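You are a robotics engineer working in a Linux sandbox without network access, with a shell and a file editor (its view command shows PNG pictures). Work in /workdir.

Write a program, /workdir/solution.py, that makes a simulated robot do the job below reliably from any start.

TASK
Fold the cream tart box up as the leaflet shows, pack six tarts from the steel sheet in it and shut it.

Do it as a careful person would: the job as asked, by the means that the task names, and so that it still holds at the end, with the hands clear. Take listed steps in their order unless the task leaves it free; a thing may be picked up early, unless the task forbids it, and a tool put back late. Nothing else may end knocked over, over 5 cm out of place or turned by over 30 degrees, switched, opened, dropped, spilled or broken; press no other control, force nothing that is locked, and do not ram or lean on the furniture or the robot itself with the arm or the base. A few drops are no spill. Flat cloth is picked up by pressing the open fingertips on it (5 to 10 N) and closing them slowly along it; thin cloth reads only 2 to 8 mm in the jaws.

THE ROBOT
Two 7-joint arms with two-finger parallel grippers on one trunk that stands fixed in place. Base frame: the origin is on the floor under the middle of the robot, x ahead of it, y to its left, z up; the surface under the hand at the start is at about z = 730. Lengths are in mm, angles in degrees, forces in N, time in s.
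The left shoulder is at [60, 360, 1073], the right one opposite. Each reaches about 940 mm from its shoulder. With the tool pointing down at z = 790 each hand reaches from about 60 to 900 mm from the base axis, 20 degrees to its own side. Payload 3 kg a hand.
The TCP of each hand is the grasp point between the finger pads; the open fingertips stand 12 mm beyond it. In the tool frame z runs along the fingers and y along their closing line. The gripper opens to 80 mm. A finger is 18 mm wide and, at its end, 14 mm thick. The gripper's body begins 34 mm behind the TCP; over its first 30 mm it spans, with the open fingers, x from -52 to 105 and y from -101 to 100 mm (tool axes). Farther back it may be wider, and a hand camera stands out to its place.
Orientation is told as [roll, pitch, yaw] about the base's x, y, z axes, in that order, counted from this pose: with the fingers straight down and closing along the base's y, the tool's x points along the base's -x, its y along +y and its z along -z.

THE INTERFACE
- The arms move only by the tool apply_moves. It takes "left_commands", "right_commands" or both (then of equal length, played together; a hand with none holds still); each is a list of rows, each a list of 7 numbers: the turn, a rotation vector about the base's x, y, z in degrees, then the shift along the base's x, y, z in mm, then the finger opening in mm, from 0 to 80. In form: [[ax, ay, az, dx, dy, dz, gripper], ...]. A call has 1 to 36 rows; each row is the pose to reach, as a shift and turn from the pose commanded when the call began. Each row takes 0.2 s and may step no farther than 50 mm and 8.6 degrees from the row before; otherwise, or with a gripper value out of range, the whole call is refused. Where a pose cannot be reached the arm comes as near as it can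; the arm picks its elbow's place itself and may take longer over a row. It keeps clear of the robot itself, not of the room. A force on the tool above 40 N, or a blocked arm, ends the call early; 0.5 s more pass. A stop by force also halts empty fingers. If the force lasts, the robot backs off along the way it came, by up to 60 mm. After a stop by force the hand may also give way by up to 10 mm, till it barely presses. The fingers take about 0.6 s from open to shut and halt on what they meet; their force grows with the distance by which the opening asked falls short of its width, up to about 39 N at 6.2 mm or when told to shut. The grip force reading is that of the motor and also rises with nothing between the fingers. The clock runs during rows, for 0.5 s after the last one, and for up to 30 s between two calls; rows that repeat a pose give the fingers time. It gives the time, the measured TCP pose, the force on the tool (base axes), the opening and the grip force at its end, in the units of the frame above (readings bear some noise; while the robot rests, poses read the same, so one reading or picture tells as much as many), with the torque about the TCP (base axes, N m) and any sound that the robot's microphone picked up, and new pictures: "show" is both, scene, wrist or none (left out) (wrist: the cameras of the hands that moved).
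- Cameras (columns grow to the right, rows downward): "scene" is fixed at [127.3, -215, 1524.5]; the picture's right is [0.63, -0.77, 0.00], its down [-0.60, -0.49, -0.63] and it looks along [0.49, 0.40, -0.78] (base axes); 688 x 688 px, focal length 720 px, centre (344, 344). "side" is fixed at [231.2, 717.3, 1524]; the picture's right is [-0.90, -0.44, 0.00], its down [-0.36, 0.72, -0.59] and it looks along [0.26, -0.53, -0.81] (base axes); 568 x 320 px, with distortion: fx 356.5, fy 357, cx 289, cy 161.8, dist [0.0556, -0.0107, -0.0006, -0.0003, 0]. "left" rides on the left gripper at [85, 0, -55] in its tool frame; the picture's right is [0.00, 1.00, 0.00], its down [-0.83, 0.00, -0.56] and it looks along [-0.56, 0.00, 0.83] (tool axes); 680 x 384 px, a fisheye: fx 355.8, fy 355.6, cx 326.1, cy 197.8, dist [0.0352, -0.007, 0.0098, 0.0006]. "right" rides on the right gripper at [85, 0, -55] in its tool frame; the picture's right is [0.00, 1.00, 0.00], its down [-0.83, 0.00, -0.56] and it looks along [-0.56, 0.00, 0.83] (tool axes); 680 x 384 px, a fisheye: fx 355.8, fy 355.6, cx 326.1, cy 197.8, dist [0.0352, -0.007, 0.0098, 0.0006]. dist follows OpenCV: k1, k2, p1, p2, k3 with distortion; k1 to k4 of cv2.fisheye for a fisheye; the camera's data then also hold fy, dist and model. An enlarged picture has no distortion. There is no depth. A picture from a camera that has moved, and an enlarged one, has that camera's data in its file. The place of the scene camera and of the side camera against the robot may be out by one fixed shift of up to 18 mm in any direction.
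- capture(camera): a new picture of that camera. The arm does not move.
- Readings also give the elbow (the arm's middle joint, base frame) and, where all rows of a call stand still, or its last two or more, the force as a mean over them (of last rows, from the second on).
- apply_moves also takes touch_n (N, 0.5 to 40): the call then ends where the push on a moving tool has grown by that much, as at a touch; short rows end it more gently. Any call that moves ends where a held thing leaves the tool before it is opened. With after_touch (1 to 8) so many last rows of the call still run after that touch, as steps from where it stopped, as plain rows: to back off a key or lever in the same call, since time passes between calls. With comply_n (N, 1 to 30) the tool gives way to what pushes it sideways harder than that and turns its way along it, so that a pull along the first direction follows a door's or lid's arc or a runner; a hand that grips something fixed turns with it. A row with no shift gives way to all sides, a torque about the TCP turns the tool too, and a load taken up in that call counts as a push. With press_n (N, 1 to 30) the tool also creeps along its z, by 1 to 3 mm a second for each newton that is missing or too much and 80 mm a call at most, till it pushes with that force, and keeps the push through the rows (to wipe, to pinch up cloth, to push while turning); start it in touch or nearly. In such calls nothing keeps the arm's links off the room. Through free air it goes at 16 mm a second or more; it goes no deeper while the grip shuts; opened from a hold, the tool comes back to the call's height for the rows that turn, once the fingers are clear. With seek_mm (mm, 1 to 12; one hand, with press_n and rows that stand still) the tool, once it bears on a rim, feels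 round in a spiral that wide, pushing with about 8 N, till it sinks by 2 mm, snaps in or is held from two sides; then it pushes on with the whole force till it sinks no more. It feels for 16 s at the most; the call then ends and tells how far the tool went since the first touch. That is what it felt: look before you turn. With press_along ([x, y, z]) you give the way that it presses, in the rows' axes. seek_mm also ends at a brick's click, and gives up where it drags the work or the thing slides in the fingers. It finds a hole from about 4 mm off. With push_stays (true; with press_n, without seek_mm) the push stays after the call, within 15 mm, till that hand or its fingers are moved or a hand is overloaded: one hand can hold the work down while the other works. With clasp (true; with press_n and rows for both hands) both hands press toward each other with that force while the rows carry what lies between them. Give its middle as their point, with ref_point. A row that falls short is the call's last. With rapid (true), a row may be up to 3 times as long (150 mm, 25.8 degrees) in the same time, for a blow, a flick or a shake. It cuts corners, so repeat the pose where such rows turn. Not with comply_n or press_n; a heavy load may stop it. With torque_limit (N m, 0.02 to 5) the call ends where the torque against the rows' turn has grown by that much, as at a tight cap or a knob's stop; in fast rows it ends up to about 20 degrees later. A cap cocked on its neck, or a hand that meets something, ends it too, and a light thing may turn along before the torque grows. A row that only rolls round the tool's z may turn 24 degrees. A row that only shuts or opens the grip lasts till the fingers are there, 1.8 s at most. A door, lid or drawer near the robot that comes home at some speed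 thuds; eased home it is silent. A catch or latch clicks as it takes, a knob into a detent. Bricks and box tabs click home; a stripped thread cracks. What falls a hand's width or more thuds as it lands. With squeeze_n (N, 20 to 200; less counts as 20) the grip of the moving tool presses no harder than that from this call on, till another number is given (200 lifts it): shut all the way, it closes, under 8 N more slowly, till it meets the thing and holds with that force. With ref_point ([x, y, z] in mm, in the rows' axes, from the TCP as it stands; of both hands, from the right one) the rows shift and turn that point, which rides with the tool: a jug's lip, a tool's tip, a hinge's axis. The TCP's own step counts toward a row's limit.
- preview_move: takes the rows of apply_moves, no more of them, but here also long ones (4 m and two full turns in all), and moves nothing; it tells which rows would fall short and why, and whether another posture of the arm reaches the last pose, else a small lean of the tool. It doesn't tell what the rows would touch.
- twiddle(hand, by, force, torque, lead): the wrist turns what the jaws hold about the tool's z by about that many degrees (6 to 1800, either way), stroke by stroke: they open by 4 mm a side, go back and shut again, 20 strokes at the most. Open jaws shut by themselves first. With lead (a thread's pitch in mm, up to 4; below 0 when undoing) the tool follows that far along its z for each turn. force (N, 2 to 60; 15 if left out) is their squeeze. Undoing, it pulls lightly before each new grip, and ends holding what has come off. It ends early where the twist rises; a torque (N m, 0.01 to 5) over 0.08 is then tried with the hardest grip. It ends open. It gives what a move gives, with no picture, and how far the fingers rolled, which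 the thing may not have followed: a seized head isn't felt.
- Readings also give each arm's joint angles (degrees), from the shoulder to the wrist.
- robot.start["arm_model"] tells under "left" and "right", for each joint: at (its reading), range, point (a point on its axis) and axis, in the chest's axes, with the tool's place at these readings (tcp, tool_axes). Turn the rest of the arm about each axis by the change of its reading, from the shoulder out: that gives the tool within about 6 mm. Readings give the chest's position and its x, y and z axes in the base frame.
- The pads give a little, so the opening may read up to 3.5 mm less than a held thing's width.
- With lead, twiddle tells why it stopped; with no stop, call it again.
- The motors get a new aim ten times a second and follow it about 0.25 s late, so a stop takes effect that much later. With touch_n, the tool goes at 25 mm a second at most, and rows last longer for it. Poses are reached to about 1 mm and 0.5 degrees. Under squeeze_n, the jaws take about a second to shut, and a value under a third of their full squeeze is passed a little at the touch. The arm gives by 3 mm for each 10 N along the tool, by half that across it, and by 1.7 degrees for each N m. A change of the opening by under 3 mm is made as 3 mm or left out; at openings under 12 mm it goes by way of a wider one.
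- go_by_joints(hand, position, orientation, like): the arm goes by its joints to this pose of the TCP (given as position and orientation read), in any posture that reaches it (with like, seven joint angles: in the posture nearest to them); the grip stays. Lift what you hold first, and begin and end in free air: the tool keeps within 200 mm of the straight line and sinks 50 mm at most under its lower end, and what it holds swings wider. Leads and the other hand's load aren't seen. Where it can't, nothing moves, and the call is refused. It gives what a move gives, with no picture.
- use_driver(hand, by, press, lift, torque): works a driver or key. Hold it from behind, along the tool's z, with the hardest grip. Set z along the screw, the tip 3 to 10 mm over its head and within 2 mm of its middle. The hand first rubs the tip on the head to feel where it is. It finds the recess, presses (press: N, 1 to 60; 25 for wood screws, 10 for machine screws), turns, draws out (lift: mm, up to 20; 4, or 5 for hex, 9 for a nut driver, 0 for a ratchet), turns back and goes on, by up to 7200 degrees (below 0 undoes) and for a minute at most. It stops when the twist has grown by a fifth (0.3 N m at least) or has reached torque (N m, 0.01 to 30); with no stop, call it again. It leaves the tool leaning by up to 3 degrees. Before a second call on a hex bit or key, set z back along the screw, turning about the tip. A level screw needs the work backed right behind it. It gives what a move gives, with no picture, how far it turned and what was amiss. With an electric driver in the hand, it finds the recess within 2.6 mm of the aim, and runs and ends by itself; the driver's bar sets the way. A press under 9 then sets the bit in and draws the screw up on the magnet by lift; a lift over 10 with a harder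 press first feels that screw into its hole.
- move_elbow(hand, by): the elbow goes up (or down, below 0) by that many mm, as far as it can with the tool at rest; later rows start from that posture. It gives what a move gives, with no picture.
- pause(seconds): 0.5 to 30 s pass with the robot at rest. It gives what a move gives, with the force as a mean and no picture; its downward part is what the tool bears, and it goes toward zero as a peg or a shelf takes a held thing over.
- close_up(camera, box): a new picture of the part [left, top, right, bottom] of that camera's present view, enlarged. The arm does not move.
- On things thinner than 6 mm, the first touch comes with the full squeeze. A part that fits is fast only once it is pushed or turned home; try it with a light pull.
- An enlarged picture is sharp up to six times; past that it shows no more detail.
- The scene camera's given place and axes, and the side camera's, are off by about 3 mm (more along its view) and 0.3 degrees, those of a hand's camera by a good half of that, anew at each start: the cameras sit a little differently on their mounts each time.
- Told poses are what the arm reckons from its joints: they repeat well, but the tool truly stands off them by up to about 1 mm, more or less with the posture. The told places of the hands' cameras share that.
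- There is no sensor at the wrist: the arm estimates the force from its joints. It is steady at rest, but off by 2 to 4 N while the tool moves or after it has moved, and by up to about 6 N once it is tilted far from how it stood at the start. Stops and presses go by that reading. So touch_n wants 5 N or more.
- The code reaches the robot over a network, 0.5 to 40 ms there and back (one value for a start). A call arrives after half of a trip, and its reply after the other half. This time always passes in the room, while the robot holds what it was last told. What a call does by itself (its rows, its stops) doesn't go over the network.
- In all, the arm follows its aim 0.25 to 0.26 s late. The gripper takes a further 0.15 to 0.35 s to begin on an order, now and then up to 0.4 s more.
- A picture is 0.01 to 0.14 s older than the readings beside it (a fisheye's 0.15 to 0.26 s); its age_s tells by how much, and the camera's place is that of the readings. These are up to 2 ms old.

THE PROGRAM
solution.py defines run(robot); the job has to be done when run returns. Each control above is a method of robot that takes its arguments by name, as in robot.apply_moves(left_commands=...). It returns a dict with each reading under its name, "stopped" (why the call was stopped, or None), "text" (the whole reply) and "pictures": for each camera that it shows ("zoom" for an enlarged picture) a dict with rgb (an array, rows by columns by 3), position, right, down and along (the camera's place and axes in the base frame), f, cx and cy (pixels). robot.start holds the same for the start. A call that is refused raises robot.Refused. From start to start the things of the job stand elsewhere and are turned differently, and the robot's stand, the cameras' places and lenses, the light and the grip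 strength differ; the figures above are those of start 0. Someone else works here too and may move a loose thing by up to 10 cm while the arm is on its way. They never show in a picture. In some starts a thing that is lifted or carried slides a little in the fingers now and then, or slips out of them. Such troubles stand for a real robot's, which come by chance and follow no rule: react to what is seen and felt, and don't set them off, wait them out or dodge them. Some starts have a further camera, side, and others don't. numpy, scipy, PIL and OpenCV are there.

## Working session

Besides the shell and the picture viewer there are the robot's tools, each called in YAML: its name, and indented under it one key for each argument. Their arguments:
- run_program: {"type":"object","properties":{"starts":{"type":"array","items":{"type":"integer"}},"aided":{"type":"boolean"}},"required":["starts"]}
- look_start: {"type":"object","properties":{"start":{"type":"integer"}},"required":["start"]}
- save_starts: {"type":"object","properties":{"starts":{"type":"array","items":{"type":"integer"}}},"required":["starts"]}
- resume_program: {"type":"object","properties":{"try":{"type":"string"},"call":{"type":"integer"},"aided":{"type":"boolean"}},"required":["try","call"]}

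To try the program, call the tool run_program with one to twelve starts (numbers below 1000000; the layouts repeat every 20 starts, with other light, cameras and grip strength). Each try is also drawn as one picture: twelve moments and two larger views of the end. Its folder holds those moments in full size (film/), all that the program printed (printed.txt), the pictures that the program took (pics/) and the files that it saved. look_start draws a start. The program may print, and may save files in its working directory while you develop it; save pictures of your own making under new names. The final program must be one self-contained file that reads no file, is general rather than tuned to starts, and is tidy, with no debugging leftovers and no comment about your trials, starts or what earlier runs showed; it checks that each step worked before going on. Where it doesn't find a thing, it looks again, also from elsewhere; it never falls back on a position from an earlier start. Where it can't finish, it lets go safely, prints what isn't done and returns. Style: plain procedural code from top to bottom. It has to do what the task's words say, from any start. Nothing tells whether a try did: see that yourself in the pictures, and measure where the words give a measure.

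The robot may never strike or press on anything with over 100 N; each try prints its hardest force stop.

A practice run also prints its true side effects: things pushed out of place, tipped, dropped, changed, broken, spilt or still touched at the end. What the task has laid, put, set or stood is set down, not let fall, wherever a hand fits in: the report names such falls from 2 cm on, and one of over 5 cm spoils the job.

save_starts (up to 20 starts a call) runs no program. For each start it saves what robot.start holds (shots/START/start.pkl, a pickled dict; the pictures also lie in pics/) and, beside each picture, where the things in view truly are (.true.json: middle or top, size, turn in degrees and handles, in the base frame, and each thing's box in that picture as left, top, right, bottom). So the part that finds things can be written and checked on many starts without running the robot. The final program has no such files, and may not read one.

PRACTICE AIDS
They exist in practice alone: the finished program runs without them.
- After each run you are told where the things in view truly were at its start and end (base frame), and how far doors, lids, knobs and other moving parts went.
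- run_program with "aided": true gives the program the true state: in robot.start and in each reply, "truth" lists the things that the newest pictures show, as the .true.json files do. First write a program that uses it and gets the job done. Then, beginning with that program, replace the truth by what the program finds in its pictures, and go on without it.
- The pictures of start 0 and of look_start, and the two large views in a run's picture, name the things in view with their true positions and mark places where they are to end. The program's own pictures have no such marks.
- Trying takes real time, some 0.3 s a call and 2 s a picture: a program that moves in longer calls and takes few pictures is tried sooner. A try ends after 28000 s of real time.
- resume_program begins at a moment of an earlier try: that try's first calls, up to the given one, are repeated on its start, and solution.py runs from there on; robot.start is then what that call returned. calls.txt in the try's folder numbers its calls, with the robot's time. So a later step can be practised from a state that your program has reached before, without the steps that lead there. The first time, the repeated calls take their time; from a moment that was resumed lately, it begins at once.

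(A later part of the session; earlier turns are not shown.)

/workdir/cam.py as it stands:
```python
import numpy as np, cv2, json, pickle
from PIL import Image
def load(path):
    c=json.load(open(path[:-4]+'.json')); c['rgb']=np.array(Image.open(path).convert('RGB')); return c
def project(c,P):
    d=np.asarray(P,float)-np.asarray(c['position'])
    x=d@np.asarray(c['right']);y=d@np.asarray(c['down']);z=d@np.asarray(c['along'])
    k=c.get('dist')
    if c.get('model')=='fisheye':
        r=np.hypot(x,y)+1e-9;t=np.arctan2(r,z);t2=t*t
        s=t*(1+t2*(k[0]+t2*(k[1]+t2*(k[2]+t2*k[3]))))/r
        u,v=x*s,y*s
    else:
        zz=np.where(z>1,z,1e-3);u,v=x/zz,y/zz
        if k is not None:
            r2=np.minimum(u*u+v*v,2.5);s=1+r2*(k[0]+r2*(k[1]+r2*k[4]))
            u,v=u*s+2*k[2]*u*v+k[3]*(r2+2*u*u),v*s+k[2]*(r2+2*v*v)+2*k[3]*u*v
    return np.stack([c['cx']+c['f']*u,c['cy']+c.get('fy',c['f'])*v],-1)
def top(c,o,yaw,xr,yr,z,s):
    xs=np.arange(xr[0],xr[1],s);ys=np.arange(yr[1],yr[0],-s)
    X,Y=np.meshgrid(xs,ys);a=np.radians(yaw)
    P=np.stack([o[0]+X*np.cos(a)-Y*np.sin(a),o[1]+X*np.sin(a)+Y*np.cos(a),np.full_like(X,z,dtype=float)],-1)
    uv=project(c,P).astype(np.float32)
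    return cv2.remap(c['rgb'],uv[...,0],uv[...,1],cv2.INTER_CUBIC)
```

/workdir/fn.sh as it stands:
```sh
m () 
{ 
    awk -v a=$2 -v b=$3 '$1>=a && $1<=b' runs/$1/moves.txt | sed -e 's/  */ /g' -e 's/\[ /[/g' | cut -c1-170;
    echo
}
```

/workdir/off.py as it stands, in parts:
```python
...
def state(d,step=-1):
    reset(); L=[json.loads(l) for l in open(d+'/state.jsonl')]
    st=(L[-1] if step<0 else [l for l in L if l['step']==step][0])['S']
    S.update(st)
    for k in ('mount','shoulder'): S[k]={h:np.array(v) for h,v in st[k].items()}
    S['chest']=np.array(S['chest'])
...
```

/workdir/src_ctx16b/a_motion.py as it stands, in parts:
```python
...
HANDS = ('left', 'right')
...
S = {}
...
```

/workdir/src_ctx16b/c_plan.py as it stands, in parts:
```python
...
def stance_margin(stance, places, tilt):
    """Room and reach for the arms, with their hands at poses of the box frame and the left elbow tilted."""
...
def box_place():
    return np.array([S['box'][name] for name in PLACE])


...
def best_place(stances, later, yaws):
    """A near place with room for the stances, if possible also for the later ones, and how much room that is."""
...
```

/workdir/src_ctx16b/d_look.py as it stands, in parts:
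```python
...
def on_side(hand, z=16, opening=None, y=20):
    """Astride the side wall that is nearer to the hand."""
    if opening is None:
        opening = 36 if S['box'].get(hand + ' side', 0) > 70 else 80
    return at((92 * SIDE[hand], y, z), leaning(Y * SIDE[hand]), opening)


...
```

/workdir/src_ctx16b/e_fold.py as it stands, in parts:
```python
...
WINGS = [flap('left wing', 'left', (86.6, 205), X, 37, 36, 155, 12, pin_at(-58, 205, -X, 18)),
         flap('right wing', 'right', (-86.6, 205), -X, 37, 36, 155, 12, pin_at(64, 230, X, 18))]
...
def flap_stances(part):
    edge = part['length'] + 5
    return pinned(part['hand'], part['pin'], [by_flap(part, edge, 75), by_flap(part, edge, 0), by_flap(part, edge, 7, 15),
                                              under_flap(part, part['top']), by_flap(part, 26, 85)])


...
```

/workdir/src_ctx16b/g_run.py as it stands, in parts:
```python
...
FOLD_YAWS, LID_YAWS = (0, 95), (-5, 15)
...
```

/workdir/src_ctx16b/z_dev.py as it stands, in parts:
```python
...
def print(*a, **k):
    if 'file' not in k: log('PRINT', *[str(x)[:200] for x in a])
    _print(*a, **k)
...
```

```bash
cd /workdir; cat > t16b.py <<'E'
from off import *
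for r,goal in (('runs/123_start162',(467,236,25)),('runs/123_start168',None)):
    state(r,8); S['shunned']=[]
    if goal is None: goal=best_place(flap_stances(WINGS[0]),flap_stances(WINGS[1]),FOLD_YAWS)[0]
    line=np.linspace(box_place(),goal,6); print(box_place(),goal,S['leaflet'],S['wall'])
    for h in HANDS:
        for z in (16,75,200): print(h,z,stance_margin({h:on_side(h,z)},line,0))
E
python3 t16b.py; . fn.sh; grep -h 'carry to\|would meet' runs/123_start168/log.txt | cut -c1-150| tail -5; m 123_start168 285 298; m 123_start161 503 510;  m 123_start161 527 534; grep -n "would meet" runs/123_start162/log.txt | head -1 | cut -c1-200; m 123_start162 182 184
```

```text
[348.91 315.2   11.11] (467, 236, 25) [656.0, 268.0, -6.0] 780.0
left 16 [69.61 77.5  77.5  73.33 53.19 33.43]
left 75 [69.61 77.5  80.   77.5  73.37 53.61]
left 200 [69.61 77.5  77.5  77.5  80.   77.5 ]
right 16 [38.38 62.35 77.5  77.5  77.5  80.  ]
right 75 [21.25 45.19 73.9  77.5  77.5  77.5 ]
right 200 [19.76 43.17 69.49 77.5  77.5  77.5 ]
[359.48 307.67   9.86] [507. 194.  19.] [644.0, 212.0, -2.0] 780.0
left 16 [ 77.5   77.5   56.87  29.71   2.72 -24.08]
left 75 [80.   77.5  77.05 49.88 22.9  -3.9 ]
left 200 [80.   77.5  77.5  77.5  65.65 38.85]
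right 16 [48.88 78.5  77.5  77.5  80.   77.5 ]
right 75 [34.46 64.82 77.5  77.5  77.5  77.5 ]
right 200 [28.54 58.04 80.   77.5  80.   77.5 ]
 206   426   carry to [360. 305.  10.]
 284   562   carry to [507. 194.  19.]
 287   567    !!  ['right hand out of reach, approached as far as the arm can: row 7 (row 7: the arm would meet the other arm; short by 10.0 mm and 1.
 293   577   carry to [507. 194.  19.]
 415   832   carry to [477. 224.  15.]
285 565.6 go L* [60.3 286.7 339.7] F [0.1 -1.5 -2. ] g79.7/0.1 tl 8 ey 347 | R [2.8 -104.4 280.3] F [-0.3 1.8 -3. ] g79.7/0.0 tl -1 ey -197 | 
287 569.6 go L [60.1 286.9 339.6] F [0.3 0.1 -3. ] g79.7/0.0 tl 1 ey 318 | R* [-86. 13.4 203.7] F [1.4 0.6 -0.7] g35.6/0.2 tl 23 ey -151 | 
288 571.3 let_go L* [60.4 286.6 339.5] F [0.6 -0.1 -3. ] g79.7/0.0 tl 1 ey 318 | R* [-86.5 13.5 203.8] F [1.4 0.7 -0.9] g35.6/0.1 tl 23 ey -151 | 
289 573.9 go L* [48.6 161.9 280.3] F [0.6 1.3 -1.4] g79.7/0.1 tl -6 ey 296 | R* [1.8 -104.9 280.3] F [1.3 0.8 -1. ] g79.7/0.1 tl 16 ey -228 | 
294 580.1 go L* [60.1 286.5 340.4] F [0.4 -0.4 -2. ] g79.7/0.1 tl 7 ey 343 | R [1.2 -104.9 280.3] F [-0.4 -0.2 -1.5] g79.7/0.1 tl 1 ey -201 | 
296 585.8 go L [60.4 286.4 340.3] F [-0. -0.8 -1. ] g79.7/0.0 tl 2 ey 321 | R* [-91.5 19.6 74.5] F [0.6 0.8 -1.2] g35.6/0.1 tl 43 ey -137 | 

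503 947.4 with_tart L [-4.1 387.1 339.8] F [0.1 -0.7 0.7] g80.0/0.0 tl 1 ey 318 | R* [-83.3 -198.4 37.3] F [1.5 -0.3 -1.1] g39.9/1.0 tl -2 ey -194 | 
504 949.2 with_tart L [-4. 387.1 339.8] F [0.1 -0.9 0.5] g80.0/0.1 tl 1 ey 318 | R* [-60.1 -125. 57.4] F [-0.7 0.7 -1.1] g39.9/0.3 tl -2 ey -170 | 
508 952.6 with_tart L [-4.2 387. 340. ] F [-0. -1.2 0.5] g80.0/0.2 tl 1 ey 318 | R* [46.4 26.6 57.6] F [-1.3 -2. -0.8] g39.9/0.5 tl -2 ey -100 | 

527 973.9 pick_tart L [-4.1 387.9 340.3] F [0.2 0.2 0.7] g80.0/0.1 tl 1 ey 318 | R* [68.6 -258.7 9.3] F [1.1 -0.6 0.7] g50.2/0.1 tl -5 ey -184 | 
528 974.7 pick_tart L [-4.1 387.9 340.2] F [0.2 0.2 0.6] g80.0/0.1 tl 1 ey 318 | R* [68.7 -258.7 9.5] F [0.9 -0.4 0.2] g50.2/0.0 tl -5 ey -184 | 
529 975.6 with_tart L [-4.1 387.9 340.3] F [0.2 0.2 0.6] g80.0/0.2 tl 1 ey 318 | R* [68.7 -258.7 9.5] F [-0. -0.8 3.3] g34.8/19.3 tl -5 ey -184 | 
531 979.1 with_tart L [-4. 387.9 340.2] F [0.4 0.2 0.3] g80.0/0.2 tl 1 ey 318 | R* [68.6 -258.9 37.1] F [1.6 -0.3 0.5] g39.8/0.1 tl -6 ey -188 | 
532 981.5 with_tart L [-4. 387.9 340.2] F [-0.2 0.2 0.6] g80.0/0.0 tl 1 ey 318 | R* [60.1 -125. 58.3] F [-0.6 0.2 -0.4] g39.8/0.0 tl -6 ey -146 | 

70: 184   378    !!  ['right hand out of reach, approached as far as the arm can: row 3 (row 3: the arm would meet the other arm; short by 14.0 mm and 0.0 degrees)']
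182 374.8 carry L [45.6 326. 340.5] F [-0.3 1.7 -0.2] g80.0/0.0 tl 1 ey 318 | R* [-184.6 124.8 17.7] F [0.2 -1.1 0.8] g2.8/26.1 tl 4 ey -76 | 
183 378.5 release_side L [73.8 277. 340.5] F [-0.3 1. 0.1] g80.0/0.1 tl 1 ey 319 | R* [-92.4 20.1 90.2] F [0.2 1. -0.2] g35.6/0.0 tl 39 ey -132 | 
184 380.2 go L* [73.8 277. 340.5] F [-0.4 1.2 1.3] g80.0/0.1 tl 1 ey 319 | R* [-91.8 19.6 186.5] F [-1. 1.3 -0.4] g35.6/0.1 tl 58 ey -159 | 
```

```bash
cd /workdir; ls; wc -l src/*.py; cat mk.sh; cat dev.py; cat lg.sh; cat sm.sh; cat fn.sh
```

```text
L20.pkl
__pycache__
armm.py
cam.py
cut.sh
dev.py
devx.sh
e.py
e1.py
ed.py
fn.sh
k2.py
k3.py
kin.py
lay20.pkl
layouts.pkl
lg.sh
lib0.py
lib1.py
lib2.py
lib3.py
lib4.py
lib5.py
mk.sh
mklay.py
newplan.py
off.py
old
pics
runs
shots
show.sh
sm.sh
solution.py
src
src_ctx10
src_ctx11
src_ctx12a
src_ctx12b
src_ctx13a
src_ctx14a
src_ctx15a
src_ctx16a
src_ctx16b
src_ctx6
src_ctx7
src_ctx8
src_ctx9
start0
t1.py
t10.py
t11.py
t12.py
t16a.py
t16b.py
t2.py
t3.py
t4.py
t5.py
t6.old
t6.out
t6.py
t7.py
t8.py
t9.py
t_a.py
t_apart.py
t_g1.py
t_g2.py
t_g3.py
t_g4.py
t_g5.py
t_g6.py
t_guard3_DO_NOT_RUN.py
t_sv.py
t_v.py
t_v2.py
t_v3.py
  267 src/a_motion.py
  346 src/b_vision.py
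  183 src/c_plan.py
  271 src/d_look.py
  292 src/e_fold.py
  228 src/f_pack.py
  139 src/g_run.py
   34 src/t_guard.py
   62 src/t_guard2.py
   23 src/t_survey.py
    7 src/t_x.py
  104 src/z_dev.py
 1956 total
#!/bin/bash
cat "$@" > solution.py; python3 -m py_compile solution.py
#!/usr/bin/env python3
"""dev.py [last] | dev.py RUN STEP [last]: build solution.py with the harness"""
import sys,glob,json,py_compile
s=''.join(open(f).read() for f in sorted(glob.glob('/workdir/src/[a-g]_*.py')))+open('/workdir/src/z_dev.py').read()
a=sys.argv[1:]
if len(a)>=2:
    d=glob.glob('/workdir/runs/'+a[0]+'*')[0]
    st=[j for j in map(json.loads,open(d+'/state.jsonl')) if j['step']==int(a[1])][0]
    s=s.replace('RESUME = None','RESUME = '+repr(st)); print(d.split('/')[-1],'call',st['call']); a=a[2:]
if a: s=s.replace('LAST = 99','LAST = '+a[0])
open('/workdir/solution.py','w').write(s); py_compile.compile('/workdir/solution.py',doraise=True)
#!/bin/bash
# lg.sh RUN [width] [fromstep]
for d in runs/$1*; do echo "== $d"; python3 - $d ${2:-190} ${3:-0} <<'PY'
import sys,re
d,w,s=sys.argv[1],int(sys.argv[2]),int(sys.argv[3]); on=s==0; last={}
for l in open(d+'/log.txt'):
    if ' STEP ' in l: on=int(l.split()[3])>=s
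    if '     fit' in l or '  room ' in l or '!! stopped' in l: continue
    l=re.sub(r"\{'left': array.*",'',l); l=re.sub(r' \(the readings are from.*|; the commanded pose.*|out of reach, approached as far as the arm can','',l)
    if ' located ' in l:
        a,_,b=l.partition('|'); out=[]
        for k,part in (('m',a),('t',b)):
            def keep(m):
                key=k+m.group(1); v=int(m.group(2)); old=last.get(key,0)
                if abs(v-old)<3: return ''
                last[key]=v; return m.group(0)
            out.append(re.sub(r' (\w+)=(-?\d+)',keep,part.rstrip('\n')))
        l='|'.join(out).replace('located moved','loc').replace('TRUE ','').replace(' t0)',')')
    if on: print(re.sub(r' +',' ',l.rstrip())[:w])
PY
done
#!/bin/bash
# sm.sh RUN: troubles and counts per step
for d in runs/$1*; do python3 - $d <<'PY'
import sys,re
d=sys.argv[1]; out=[]; cur=None
for l in open(d+'/log.txt'):
    w=l.split()
    if ' STEP ' in l: cur=[w[3],w[0],0,[]]; out.append(cur)
    elif cur is None: continue
    elif ' located ' in l: cur[2]+=1
    elif ' slide to' in l or ' carry to' in l: cur[2]-=1; cur[3].append('mv')
    elif 'packed and shut' in l: cur[3].append('DONE t=%s'%w[1])
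    elif 'left the tool' in l and 'PRINT' not in l: cur[3].append(w[0]+':loss')
    elif 'PRINT' in l: cur[3].append(w[0]+':'+re.sub(r'stopped in row \d+ |the force on the tool passed its limit at| \(the readings.*|; the comm.*|Trouble: ','',l.split('PRINT ')[1].strip())[:60])
    elif 'would meet' in l: cur[3].append(w[0]+':guard')
    elif 'thud' in l: cur[3].append(w[0]+':thud')
    elif 'NOT HELD' in l: cur[3].append(w[0]+':notheld')
for o in out:
    seen={}
    for x in o[3]:
        k=x.split(':',1)[-1]; seen.setdefault(k,[x,0])[1]+=1
    o[3]=[x+('*%d'%n if n>1 else '') for x,n in seen.values()]
print(d[5:],' '.join('[%s@%s%s %s]'%(s,c,' x%d'%n if n>1 else '',', '.join(t)) for s,c,n,t in out if [x for x in t if not x.startswith('mv')] or (n>1 and s!='12') or n>7))
PY
done
m () 
{ 
    awk -v a=$2 -v b=$3 '$1>=a && $1<=b' runs/$1/moves.txt | sed -e 's/  */ /g' -e 's/\[ /[/g' | cut -c1-170;
    echo
}
```

```bash
cd /workdir; cat src/a_motion.py; cat src/c_plan.py
```

```text
"""Fold the cream tart box as the leaflet shows, pack six tarts in it and shut it.

The hand cameras track a hinged model of the box by its outline against the blue mat. Each crease
is over-bent and held, because card springs back, while the other hand pins the box down.

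Box frame: the origin is on the table under the middle of the base, y points to the lid, z up.
A hand pose is (TCP, tool axes as columns, finger opening). Lengths are in mm, angles in degrees.
"""
import re
from contextlib import suppress

import cv2
import numpy as np
from scipy.optimize import least_squares
from scipy.sparse import csr_matrix
from scipy.sparse.csgraph import dijkstra
from scipy.spatial.transform import Rotation

X, Y, Z = np.eye(3)
HANDS = ('left', 'right')
OTHER = {'left': 'right', 'right': 'left'}
SIDE = {'left': 1, 'right': -1}
TOOL_DOWN = np.diag([-1.0, 1.0, -1.0])
TABLE = 730.0
CARD = 2.9
TIP = (0, 0, 12)
TIP_FRONT = (-9, 0, 12)
TIP_BACK = (9, 0, 12)
WRIST = (0, 0, -207)

# All that is known so far: the robot, its last reply, the hands' aims, the box, the cameras' mounts and the surroundings.
S = {}


class Trouble(Exception):
    """A step did not go as planned and may be tried again."""


class OutOfReach(Trouble):
    """An arm cannot follow its rows."""


class Unfinished(Exception):
    """The job cannot be finished."""


# ---------------------------------------------------------------- geometry

def unit(v):
    return np.asarray(v, float) / np.linalg.norm(v)


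def rot(axis, degrees):
    return cv2.Rodrigues(unit(axis) * np.radians(degrees))[0]


def sin(degrees):
    return np.sin(np.radians(degrees))


def cos(degrees):
    return np.cos(np.radians(degrees))


def wrapped(degrees):
    return (degrees + 180) % 360 - 180


def leaning(camera_side, lean=0):
    """Tool axes with the fingers down, the camera on the given side and the hand leaning to it."""
    side = unit(camera_side)
    z = -side * sin(lean) - Z * cos(lean)
    x = side * cos(lean) - Z * sin(lean)
    return np.stack([x, np.cross(z, x), z], 1)


def to_world(points, box=None):
    box = box or S['box']
    return np.asarray(points, float) @ rot(Z, box['yaw']).T + [box['x'], box['y'], TABLE]


def to_box(points, box=None):
    box = box or S['box']
    return (np.asarray(points, float) - [box['x'], box['y'], TABLE]) @ rot(Z, box['yaw'])


def at(place, axes, opening, point=TIP):
    """The hand pose that puts a point of the tool on a place."""
    return np.asarray(place, float) - axes @ np.asarray(point, float), axes, opening


def raised(pose, by):
    return pose[0] + Z * by, pose[1], pose[2]


def opened(pose, opening):
    return pose[0], pose[1], opening


def world(pose, box=None):
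    """A hand pose of the box frame in the base frame."""
    box = box or S['box']
    return to_world(pose[0], box), rot(Z, box['yaw']) @ pose[1], pose[2]


def above(x, y, height, yaw, opening=80):
    """A pose in the base frame with the fingers down and their tips at a height over the table."""
    return np.array([x, y, TABLE + height + TIP[2]]), rot(Z, yaw) @ TOOL_DOWN, opening


# ---------------------------------------------------------------- moving the arms

def reading(hand, name):
    return np.array(S['reply'][hand + '_' + name], float)


def measured(hand):
    turn = Rotation.from_euler('xyz', reading(hand, 'orientation'), degrees=True).as_matrix()
    return reading(hand, 'position'), turn @ TOOL_DOWN


def tip_height(hand):
    position, axes = measured(hand)
    return (position + axes @ TIP)[2] - TABLE


def box_force(hand):
    return reading(hand, 'contact_force') @ rot(Z, S['box']['yaw'])


def sync(*hands):
    """Count further rows from where the hands are measured to be."""
    for hand in hands:
        S['aim'][hand] = measured(hand) + (S['aim'][hand][2],)


def rows_through(ways, mm, degrees):
    """Rows in small steps through each hand's poses, with the hands passing their poses together."""
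    rows = {hand: [S['aim'][hand]] for hand in ways}
    for index in range(max(len(poses) for poses in ways.values())):
        legs = {hand: (rows[hand][-1], poses[min(index, len(poses) - 1)]) for hand, poses in ways.items()}
        turns = {hand: Rotation.from_matrix(b[1] @ a[1].T).as_rotvec() for hand, (a, b) in legs.items()}
        steps = max(max(np.linalg.norm(b[0] - a[0]) / mm, np.degrees(np.linalg.norm(turns[hand])) / degrees)
                    for hand, (a, b) in legs.items())
        count = max(1, int(np.ceil(steps - 1e-6)))
        for hand, (a, b) in legs.items():
            rows[hand] += [(a[0] + (b[0] - a[0]) * t, Rotation.from_rotvec(turns[hand] * t).as_matrix() @ a[1],
                            a[2] + (b[2] - a[2]) * t) for t in np.arange(1, count + 1) / count]
    return {hand: poses[1:] for hand, poses in rows.items()}


def as_rows(hand, poses):
    origin, axes, _ = S['aim'][hand]
    return [np.r_[Rotation.from_matrix(a @ axes.T).as_rotvec(degrees=True), p - origin, np.clip(g, 0, 80)].tolist()
            for p, a, g in poses]


def move_both(ways, mm=40, degrees=8, soft=0, **options):
    """Move each given hand through its poses. Raises Trouble where the robot stops or falls short.

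    The robot may stop for a lost thing where card or pastry only gives in the grip, or for a jolt at the hand that
    holds still. As many such stops as soft tells are passed over.
    """
    rows = rows_through(ways, mm, degrees)
    for first in range(0, max(len(poses) for poses in rows.values()), 36):
        commands = {hand + '_commands': as_rows(hand, poses[first:first + 36]) for hand, poses in rows.items()}
        S['aim'].update({hand: poses[first:first + 36][-1] for hand, poses in rows.items()})
        reply = S['reply'] = S['robot'].apply_moves(**commands, **options)
        S['clicks'] += sum(line.count('click') for line in reply['text'].splitlines() if line.startswith('heard'))
        stop = re.search(r'row (\d+)(?: \((\w+) hand)?', reply['stopped'] or '')
        if stop and soft and ('left the tool' in reply['stopped'] or stop[2] in set(HANDS) - set(ways)):
            rest = {hand: rows.get(hand, [])[first + int(stop[1]) - 1:] or [S['aim'][hand]] for hand in HANDS}
            sync(*HANDS)
            return move_both(rest, mm, degrees, soft - 1, **options)
        if reply['stopped']:
            sync(*HANDS)
            raise (OutOfReach if 'blocked' in reply['stopped'] else Trouble)(reply['stopped'])
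        if 'out of reach' in reply['text'] or any(np.linalg.norm(measured(h)[0] - S['aim'][h][0]) > 20 for h in rows):
            sync(*rows)
            raise OutOfReach('a hand fell short of its aim')


def check_reach(stances):
    """Ask the robot, without moving, whether the arms can go through stances of the box frame."""
    commands = {hand + '_commands': as_rows(hand, [world(stance[hand]) for stance in stances]) for hand in stances[0]}
    if 'would fall short' in S['robot'].preview_move(**commands)['text']:
        raise OutOfReach('the arms have too little room here')


def move(hand, poses, **options):
    move_both({hand: poses}, **options)


def work(hand, poses, **options):
    """Move a hand through poses of the box frame."""
    move(hand, [world(pose) for pose in poses], **options)


def pause(seconds):
    S['reply'] = S['robot'].pause(seconds=seconds)


def bearing_of(hand, position):
    x, y, _ = position - S['shoulder'][hand]
    return np.degrees(np.arctan2(y, x))


def yaw_of(hand, pose):
    """The hand's turn about the vertical, counted within the range of its wrist."""
    middle = bearing_of(hand, pose[0]) - 45 * SIDE[hand]
    return middle + wrapped(np.degrees(np.arctan2(-pose[1][1, 0], -pose[1][0, 0])) - middle)


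def arm_at(hand, joints):
    """The TCP, the tool axes and the elbow at these joint angles."""
    model = S['arms'][hand]
    points = np.array(list(model['point']) + [model['tcp']], float)
    axes = np.array(model['axis'], float)
    tool = np.array(model['tool_axes'], float).T
    for i in range(7):
        turn = rot(axes[i], joints[i] - model['at'][i])
        points[i + 1:] = (points[i + 1:] - points[i]) @ turn.T + points[i]
        axes[i + 1:] = axes[i + 1:] @ turn.T
        tool = turn @ tool
    return points[7] + S['chest'], tool, points[3] + S['chest']


def set_posture(hand, tilt=0):
    """High over the table, give the arm a plain posture with its elbow up, or tilted outward by an angle."""
    position, axes, _ = S['aim'][hand]
    wanted = arm_shape(hand, position[None], axes[None], tilt)[0][0]
    if np.linalg.norm(reading(hand, 'elbow') - wanted) < 20 and abs(reading(hand, 'joint angles')[2]) < 25:
        return
    low, high = np.array(S['arms'][hand]['range'], float).T
    bearing = bearing_of(hand, position)
    guess = [-SIDE[hand] * bearing, 25, 0, 120, 0, 40, SIDE[hand] * (yaw_of(hand, S['aim'][hand]) - bearing)]

    def misfit(joints):
        tcp, tool, elbow = arm_at(hand, joints)
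        return np.r_[3 * (tcp - position), 900 * Rotation.from_matrix(tool @ axes.T).as_rotvec(),
                     0.2 * (elbow - wanted), 0.03 * joints[2]]

    joints = least_squares(misfit, np.clip(guess, low + 1, high - 1), bounds=(low, high), xtol=1e-4).x
    orientation = Rotation.from_matrix(axes @ TOOL_DOWN).as_euler('xyz', degrees=True)
    try:
        S['reply'] = S['robot'].go_by_joints(hand=hand, position=position.tolist(),
                                             orientation=orientation.tolist(), like=joints.tolist())
    except S['robot'].Refused:
        return
    sync(hand)


def route(hand, goal, height):
    """Up to a height, across with the wrist turning inside its range, and down to the goal. At no height, straight there."""
    if not height:
        return [goal] * 3
    start = S['aim'][hand]
    up, down = (raised(pose, max(0, TABLE + height + TIP[2] - pose[0][2])) for pose in (start, goal))
    first, last = yaw_of(hand, start), yaw_of(hand, goal)
    across = [(up[0] + (down[0] - up[0]) * t, rot(Z, first + (last - first) * t) @ TOOL_DOWN, goal[2]) for t in (1 / 3, 2 / 3)]
    return [up, *across, down, goal, goal, goal]


def go(goals, height=90):
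    """Bring hands to their goals through free air, with the fingertips at least this high on the way."""
    move_both({hand: route(hand, goal, height) for hand, goal in goals.items()})
    sync(*goals)


# ---------------------------------------------------------------- where there is room to work

HAND_BODY = np.array([(x, y, -34) for x in (-32, 32) for y in (-101, 0, 101)]
                     + [(105, -18, -40), (105, 18, -40), (-52, 0, -40)], float)
STAND_FRONT, STAND_TOP = 165.0, 740.0
UPPER_ARM, FOREARM, FOREARM_BEND, WRIST_OFFSET = 326.6, 392.8, 12.1, 88.0
BALL_RADII = np.array([42, 33, 53, 55, 55, 60, 64, 64])
SHOULDER_BALLS = (((0, 0, 0), 100), ((15, 85, 0), 80))
TILTS = (0, 26)
ORIGIN = {'x': 0.0, 'y': 0.0, 'yaw': 0.0}


def leaflet_distance(points):
    x, y, yaw = S['leaflet']
    dx, dy, height = points[..., 0] - x, points[..., 1] - y, points[..., 2] - TABLE
    depth, across = dx * cos(yaw) + dy * sin(yaw), dy * cos(yaw) - dx * sin(yaw)
    return np.maximum(np.maximum(height * sin(20) - depth * cos(20), abs(across) - 210), height - 265)


def sheet_distance(points):
    (x, y), (length, width), yaw = S['sheet']
    dx, dy = points[..., 0] - x, points[..., 1] - y
    along, across = dx * cos(yaw) + dy * sin(yaw), dy * cos(yaw) - dx * sin(yaw)
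    return np.maximum(np.maximum(abs(along) - length / 2, abs(across) - width / 2) - 46, (points[..., 2] - TABLE - S['sheet top']) * 3)


def clearance(points):
    """How far sets of points keep from the leaflet, the sheet with its tarts and the wall."""
    return np.minimum(np.minimum(leaflet_distance(points), sheet_distance(points)), S['wall'] - points[..., 1]).min(-1)


def placed(points, places):
    """Points of the box frame in the base frame, for each of many places (x, y, yaw) of the box."""
    points = np.asarray(points, np.float32)
    x, y, yaw = np.asarray(places, np.float32).T[..., None]
    c, s = cos(yaw), sin(yaw)
    return np.stack(np.broadcast_arrays(x + points[:, 0] * c - points[:, 1] * s,
                                        y + points[:, 0] * s + points[:, 1] * c, points[:, 2] + TABLE), -1)


def box_margin(places):
    """Room around the box as it is folded now, with its base well on the table."""
    corners = np.vstack(list(panel_corners({**S['box'], **ORIGIN}).values()))
    hull = cv2.convexHull(corners[:, :2].astype(np.float32))[:, 0]
    rim = np.vstack([np.linspace(a, b, int(np.linalg.norm(b - a) / 60) + 1, endpoint=False)
                     for a, b in zip(hull, np.roll(hull, -1, 0))])
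    points = placed(np.c_[rim, np.zeros(len(rim))], places)
    on_table = placed([(0, 0, 0), (0, 70, 0)], places)[..., 0].min(1) - S['edge'] - 35
    return np.min([clearance(points), points[..., 0].min(1) - STAND_FRONT, on_table], 0)


def units(vectors):
    return vectors / np.linalg.norm(vectors, axis=-1, keepdims=True)


def dot(a, b):
    return (a * b).sum(-1, keepdims=True)


def arm_shape(hand, tcp, axes, tilt):
    """The arm at each of many hand poses, with its elbow up or tilted outward by an angle.

    Gives the elbow, balls that stand for forearm, wrist and hand, and how far the joints keep from their ends.
    """
    shoulder, down = S['shoulder'][hand], axes[..., 2]
    wrist = tcp + axes @ WRIST
    home = units(shoulder - wrist - down * dot(shoulder - wrist, down))
    swing = np.zeros((len(tcp), 1))
    for step in (45, 22.5, 11, 6, 3, 0):
        back = home * cos(swing) + np.cross(down, home) * sin(swing)
        end, right = wrist + WRIST_OFFSET * back, np.cross(back, down)
        span = np.linalg.norm(end - shoulder, axis=-1, keepdims=True)
        line = (end - shoulder) / span
        level = units(np.cross(Z, line))
        up = np.cross(line, level) * cos(tilt) + level * sin(tilt * SIDE[hand])
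        bend = np.degrees(np.arccos(np.clip((span ** 2 + FOREARM ** 2 - UPPER_ARM ** 2) / (2 * span * FOREARM), -1, 1)))
        forearm = up * sin(bend + FOREARM_BEND) - line * cos(bend + FOREARM_BEND)
        swing -= step * np.sign(dot(forearm, right))
    balls = [end + 86 * right, end + 86 * right + 70 * forearm, end - 15 * right, wrist - 36 * down, wrist + 64 * down,
             end + 230 * forearm, tcp + axes @ (25, 35, -67), tcp + axes @ (25, -35, -67)]
    twist = np.degrees(np.arctan2(dot(axes[..., 0], right), dot(axes[..., 0], back)))
    spare = [715 - span, np.hypot(*(end - shoulder).T[:2])[:, None] - 218, 80 - abs(swing),
             160 - abs(wrapped(twist * SIDE[hand] + 45))]
    return end + FOREARM * (up * sin(bend) - line * cos(bend)), np.stack(balls, 1), np.min(spare, 0)[:, 0]


def stance_margin(stance, places, tilt):
    """Room and reach for the arms, with their hands at poses of the box frame and the left elbow tilted."""
    margins, arms = [], []
    for hand, (tcp, axes, opening) in stance.items():
        fingers = [(0, side * (opening / 2 + 14), TIP[2]) for side in (-1, 1)]
        points = placed(tcp + np.vstack([fingers, HAND_BODY]) @ axes.T, places)
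        frame = placed(np.vstack([tcp, tcp + axes.T]), places)
        elbow, balls, spare = arm_shape(hand, frame[:, 0], (frame[:, 1:] - frame[:, :1]).swapaxes(1, 2), tilt * (hand == 'left'))
        arms.append(balls)
        margins += [clearance(points), np.maximum(points[..., 0] - STAND_FRONT, 3 * (points[..., 2] - STAND_TOP - 10)).min(1) - 20,
                    spare, S['wall'] - elbow[:, 1] - 80,
                    (np.minimum(leaflet_distance(balls), S['wall'] - balls[..., 1]) - BALL_RADII)[:, :6].min(1)]
        for offset, radius in SHOULDER_BALLS:
            centre = S['shoulder'][OTHER[hand]] + np.multiply(offset, (1, SIDE[hand], 1))
            margins.append((np.linalg.norm(balls - centre, axis=-1) - BALL_RADII).min(1) - radius)
        if (tcp + axes @ TIP)[2] < 5:
            margins.append(points[:, :2, 0].min(1) - S['edge'])
    if len(arms) == 2:
        apart = np.linalg.norm(arms[0][:, :, None] - arms[1][:, None], axis=-1) - BALL_RADII - BALL_RADII[:, None]
        margins.append(apart.min((1, 2)) - 15)
    return np.min(margins, 0)


def work_margin(stances, places, tilt=0):
    """The least room that the box and the arms have at each place. A stance gives a pose for one or both hands."""
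    places = np.asarray(places)
    margins = box_margin(places)
    for stance in stances:
        hopeful = margins > max(min(margins.max(), 0) - 40, -100)
        if hopeful.any():
            margins[hopeful] = np.minimum(margins[hopeful], stance_margin(stance, places[hopeful], tilt))
    return margins


def box_place():
    return np.array([S['box'][name] for name in PLACE])


def lattice(low, high, steps):
    return np.stack(np.meshgrid(*[np.arange(a, b + 1, s) for a, b, s in zip(low, high, steps)], indexing='ij'), -1)


def tilted_margins(stances, places):
    """Room for the stances at each tilt of the left elbow, where more than 20 mm counts no more and a tilt costs some."""
    return np.array([np.minimum(work_margin(stances, places, tilt), 20) - 0.35 * tilt for tilt in TILTS])


def step_margin(stances, yaws, places):
    """Room for a step with the box's turn in a range, away from places where the arms have fallen short."""
    places = np.asarray(places)
    shunned = [np.linalg.norm((places - place) * [1, 1, 3], axis=1) - 40 for place in S['shunned']]
    turn = 20 + 1.5 * np.minimum(places[:, 2] - yaws[0], yaws[1] - places[:, 2])
    return np.min([tilted_margins(stances, places).max(0), turn, *shunned], 0)


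def best_place(stances, later, yaws):
    """A near place with room for the stances, if possible also for the later ones, and how much room that is."""
    places = lattice((S['edge'] + 40, -40, yaws[0] - 10), (S['edge'] + 400, 400, yaws[1] + 10), (15, 15, 5)).reshape(-1, 3)
    for _ in range(2):
        margins = step_margin(stances, yaws, places)
        near_best = margins > margins.max() - 12
        places, margins = places[near_best], margins[near_best]
        worth = (margins + 0.4 * np.maximum(tilted_margins(later, places).max(0), -20)
                 - 0.02 * np.linalg.norm((places - box_place()) * [1, 1, 3], axis=1))
        place, margin = places[worth.argmax()], margins[worth.argmax()]
        places = place + lattice((-12, -12, -4), (12, 12, 4), (3, 3, 1)).reshape(-1, 3)
    return place, margin


def plan_path(goal, stances):
    """Closely spaced places from the box's own to the goal, along the way that has the most room."""
    start, steps = box_place(), np.array([10, 10, 4.0])
    low = np.minimum(start, goal) - [110, 110, 12]
    places = lattice(low, np.maximum(start, goal) + [110, 110, 12], steps)
    index = np.arange(places[..., 0].size).reshape(places.shape[:3])
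    places = places.reshape(-1, 3)
    cost = 1 + (np.maximum(0, 22 - work_margin(stances, places)) / 6) ** 2
    sources, targets, weights = [], [], []
    for step in list(np.ndindex(3, 3, 3))[:13]:
        step = np.array(step) - 1
        a = index[tuple(slice(max(0, -d), n - max(0, d)) for d, n in zip(step, index.shape))].ravel()
        b = index[tuple(slice(max(0, d), n - max(0, -d)) for d, n in zip(step, index.shape))].ravel()
        sources.append(a)
        targets.append(b)
        weights.append(np.linalg.norm(step) * (cost[a] + cost[b]))
    graph = csr_matrix((np.concatenate(weights), (np.concatenate(sources), np.concatenate(targets))), (len(places),) * 2)
    first, last = (index[tuple(np.round((p - low) / steps).astype(int))] for p in (start, goal))
    toward_goal = dijkstra(graph, directed=False, indices=last, return_predecessors=True)[1]
    nodes = [first]
    while nodes[-1] != last:
        nodes.append(toward_goal[nodes[-1]])
    path = np.vstack([start, places[nodes[1:-1]], goal])
    for _ in range(3):
        path[1:-1] = (path[:-2] + 2 * path[1:-1] + path[2:]) / 4
    return path
```

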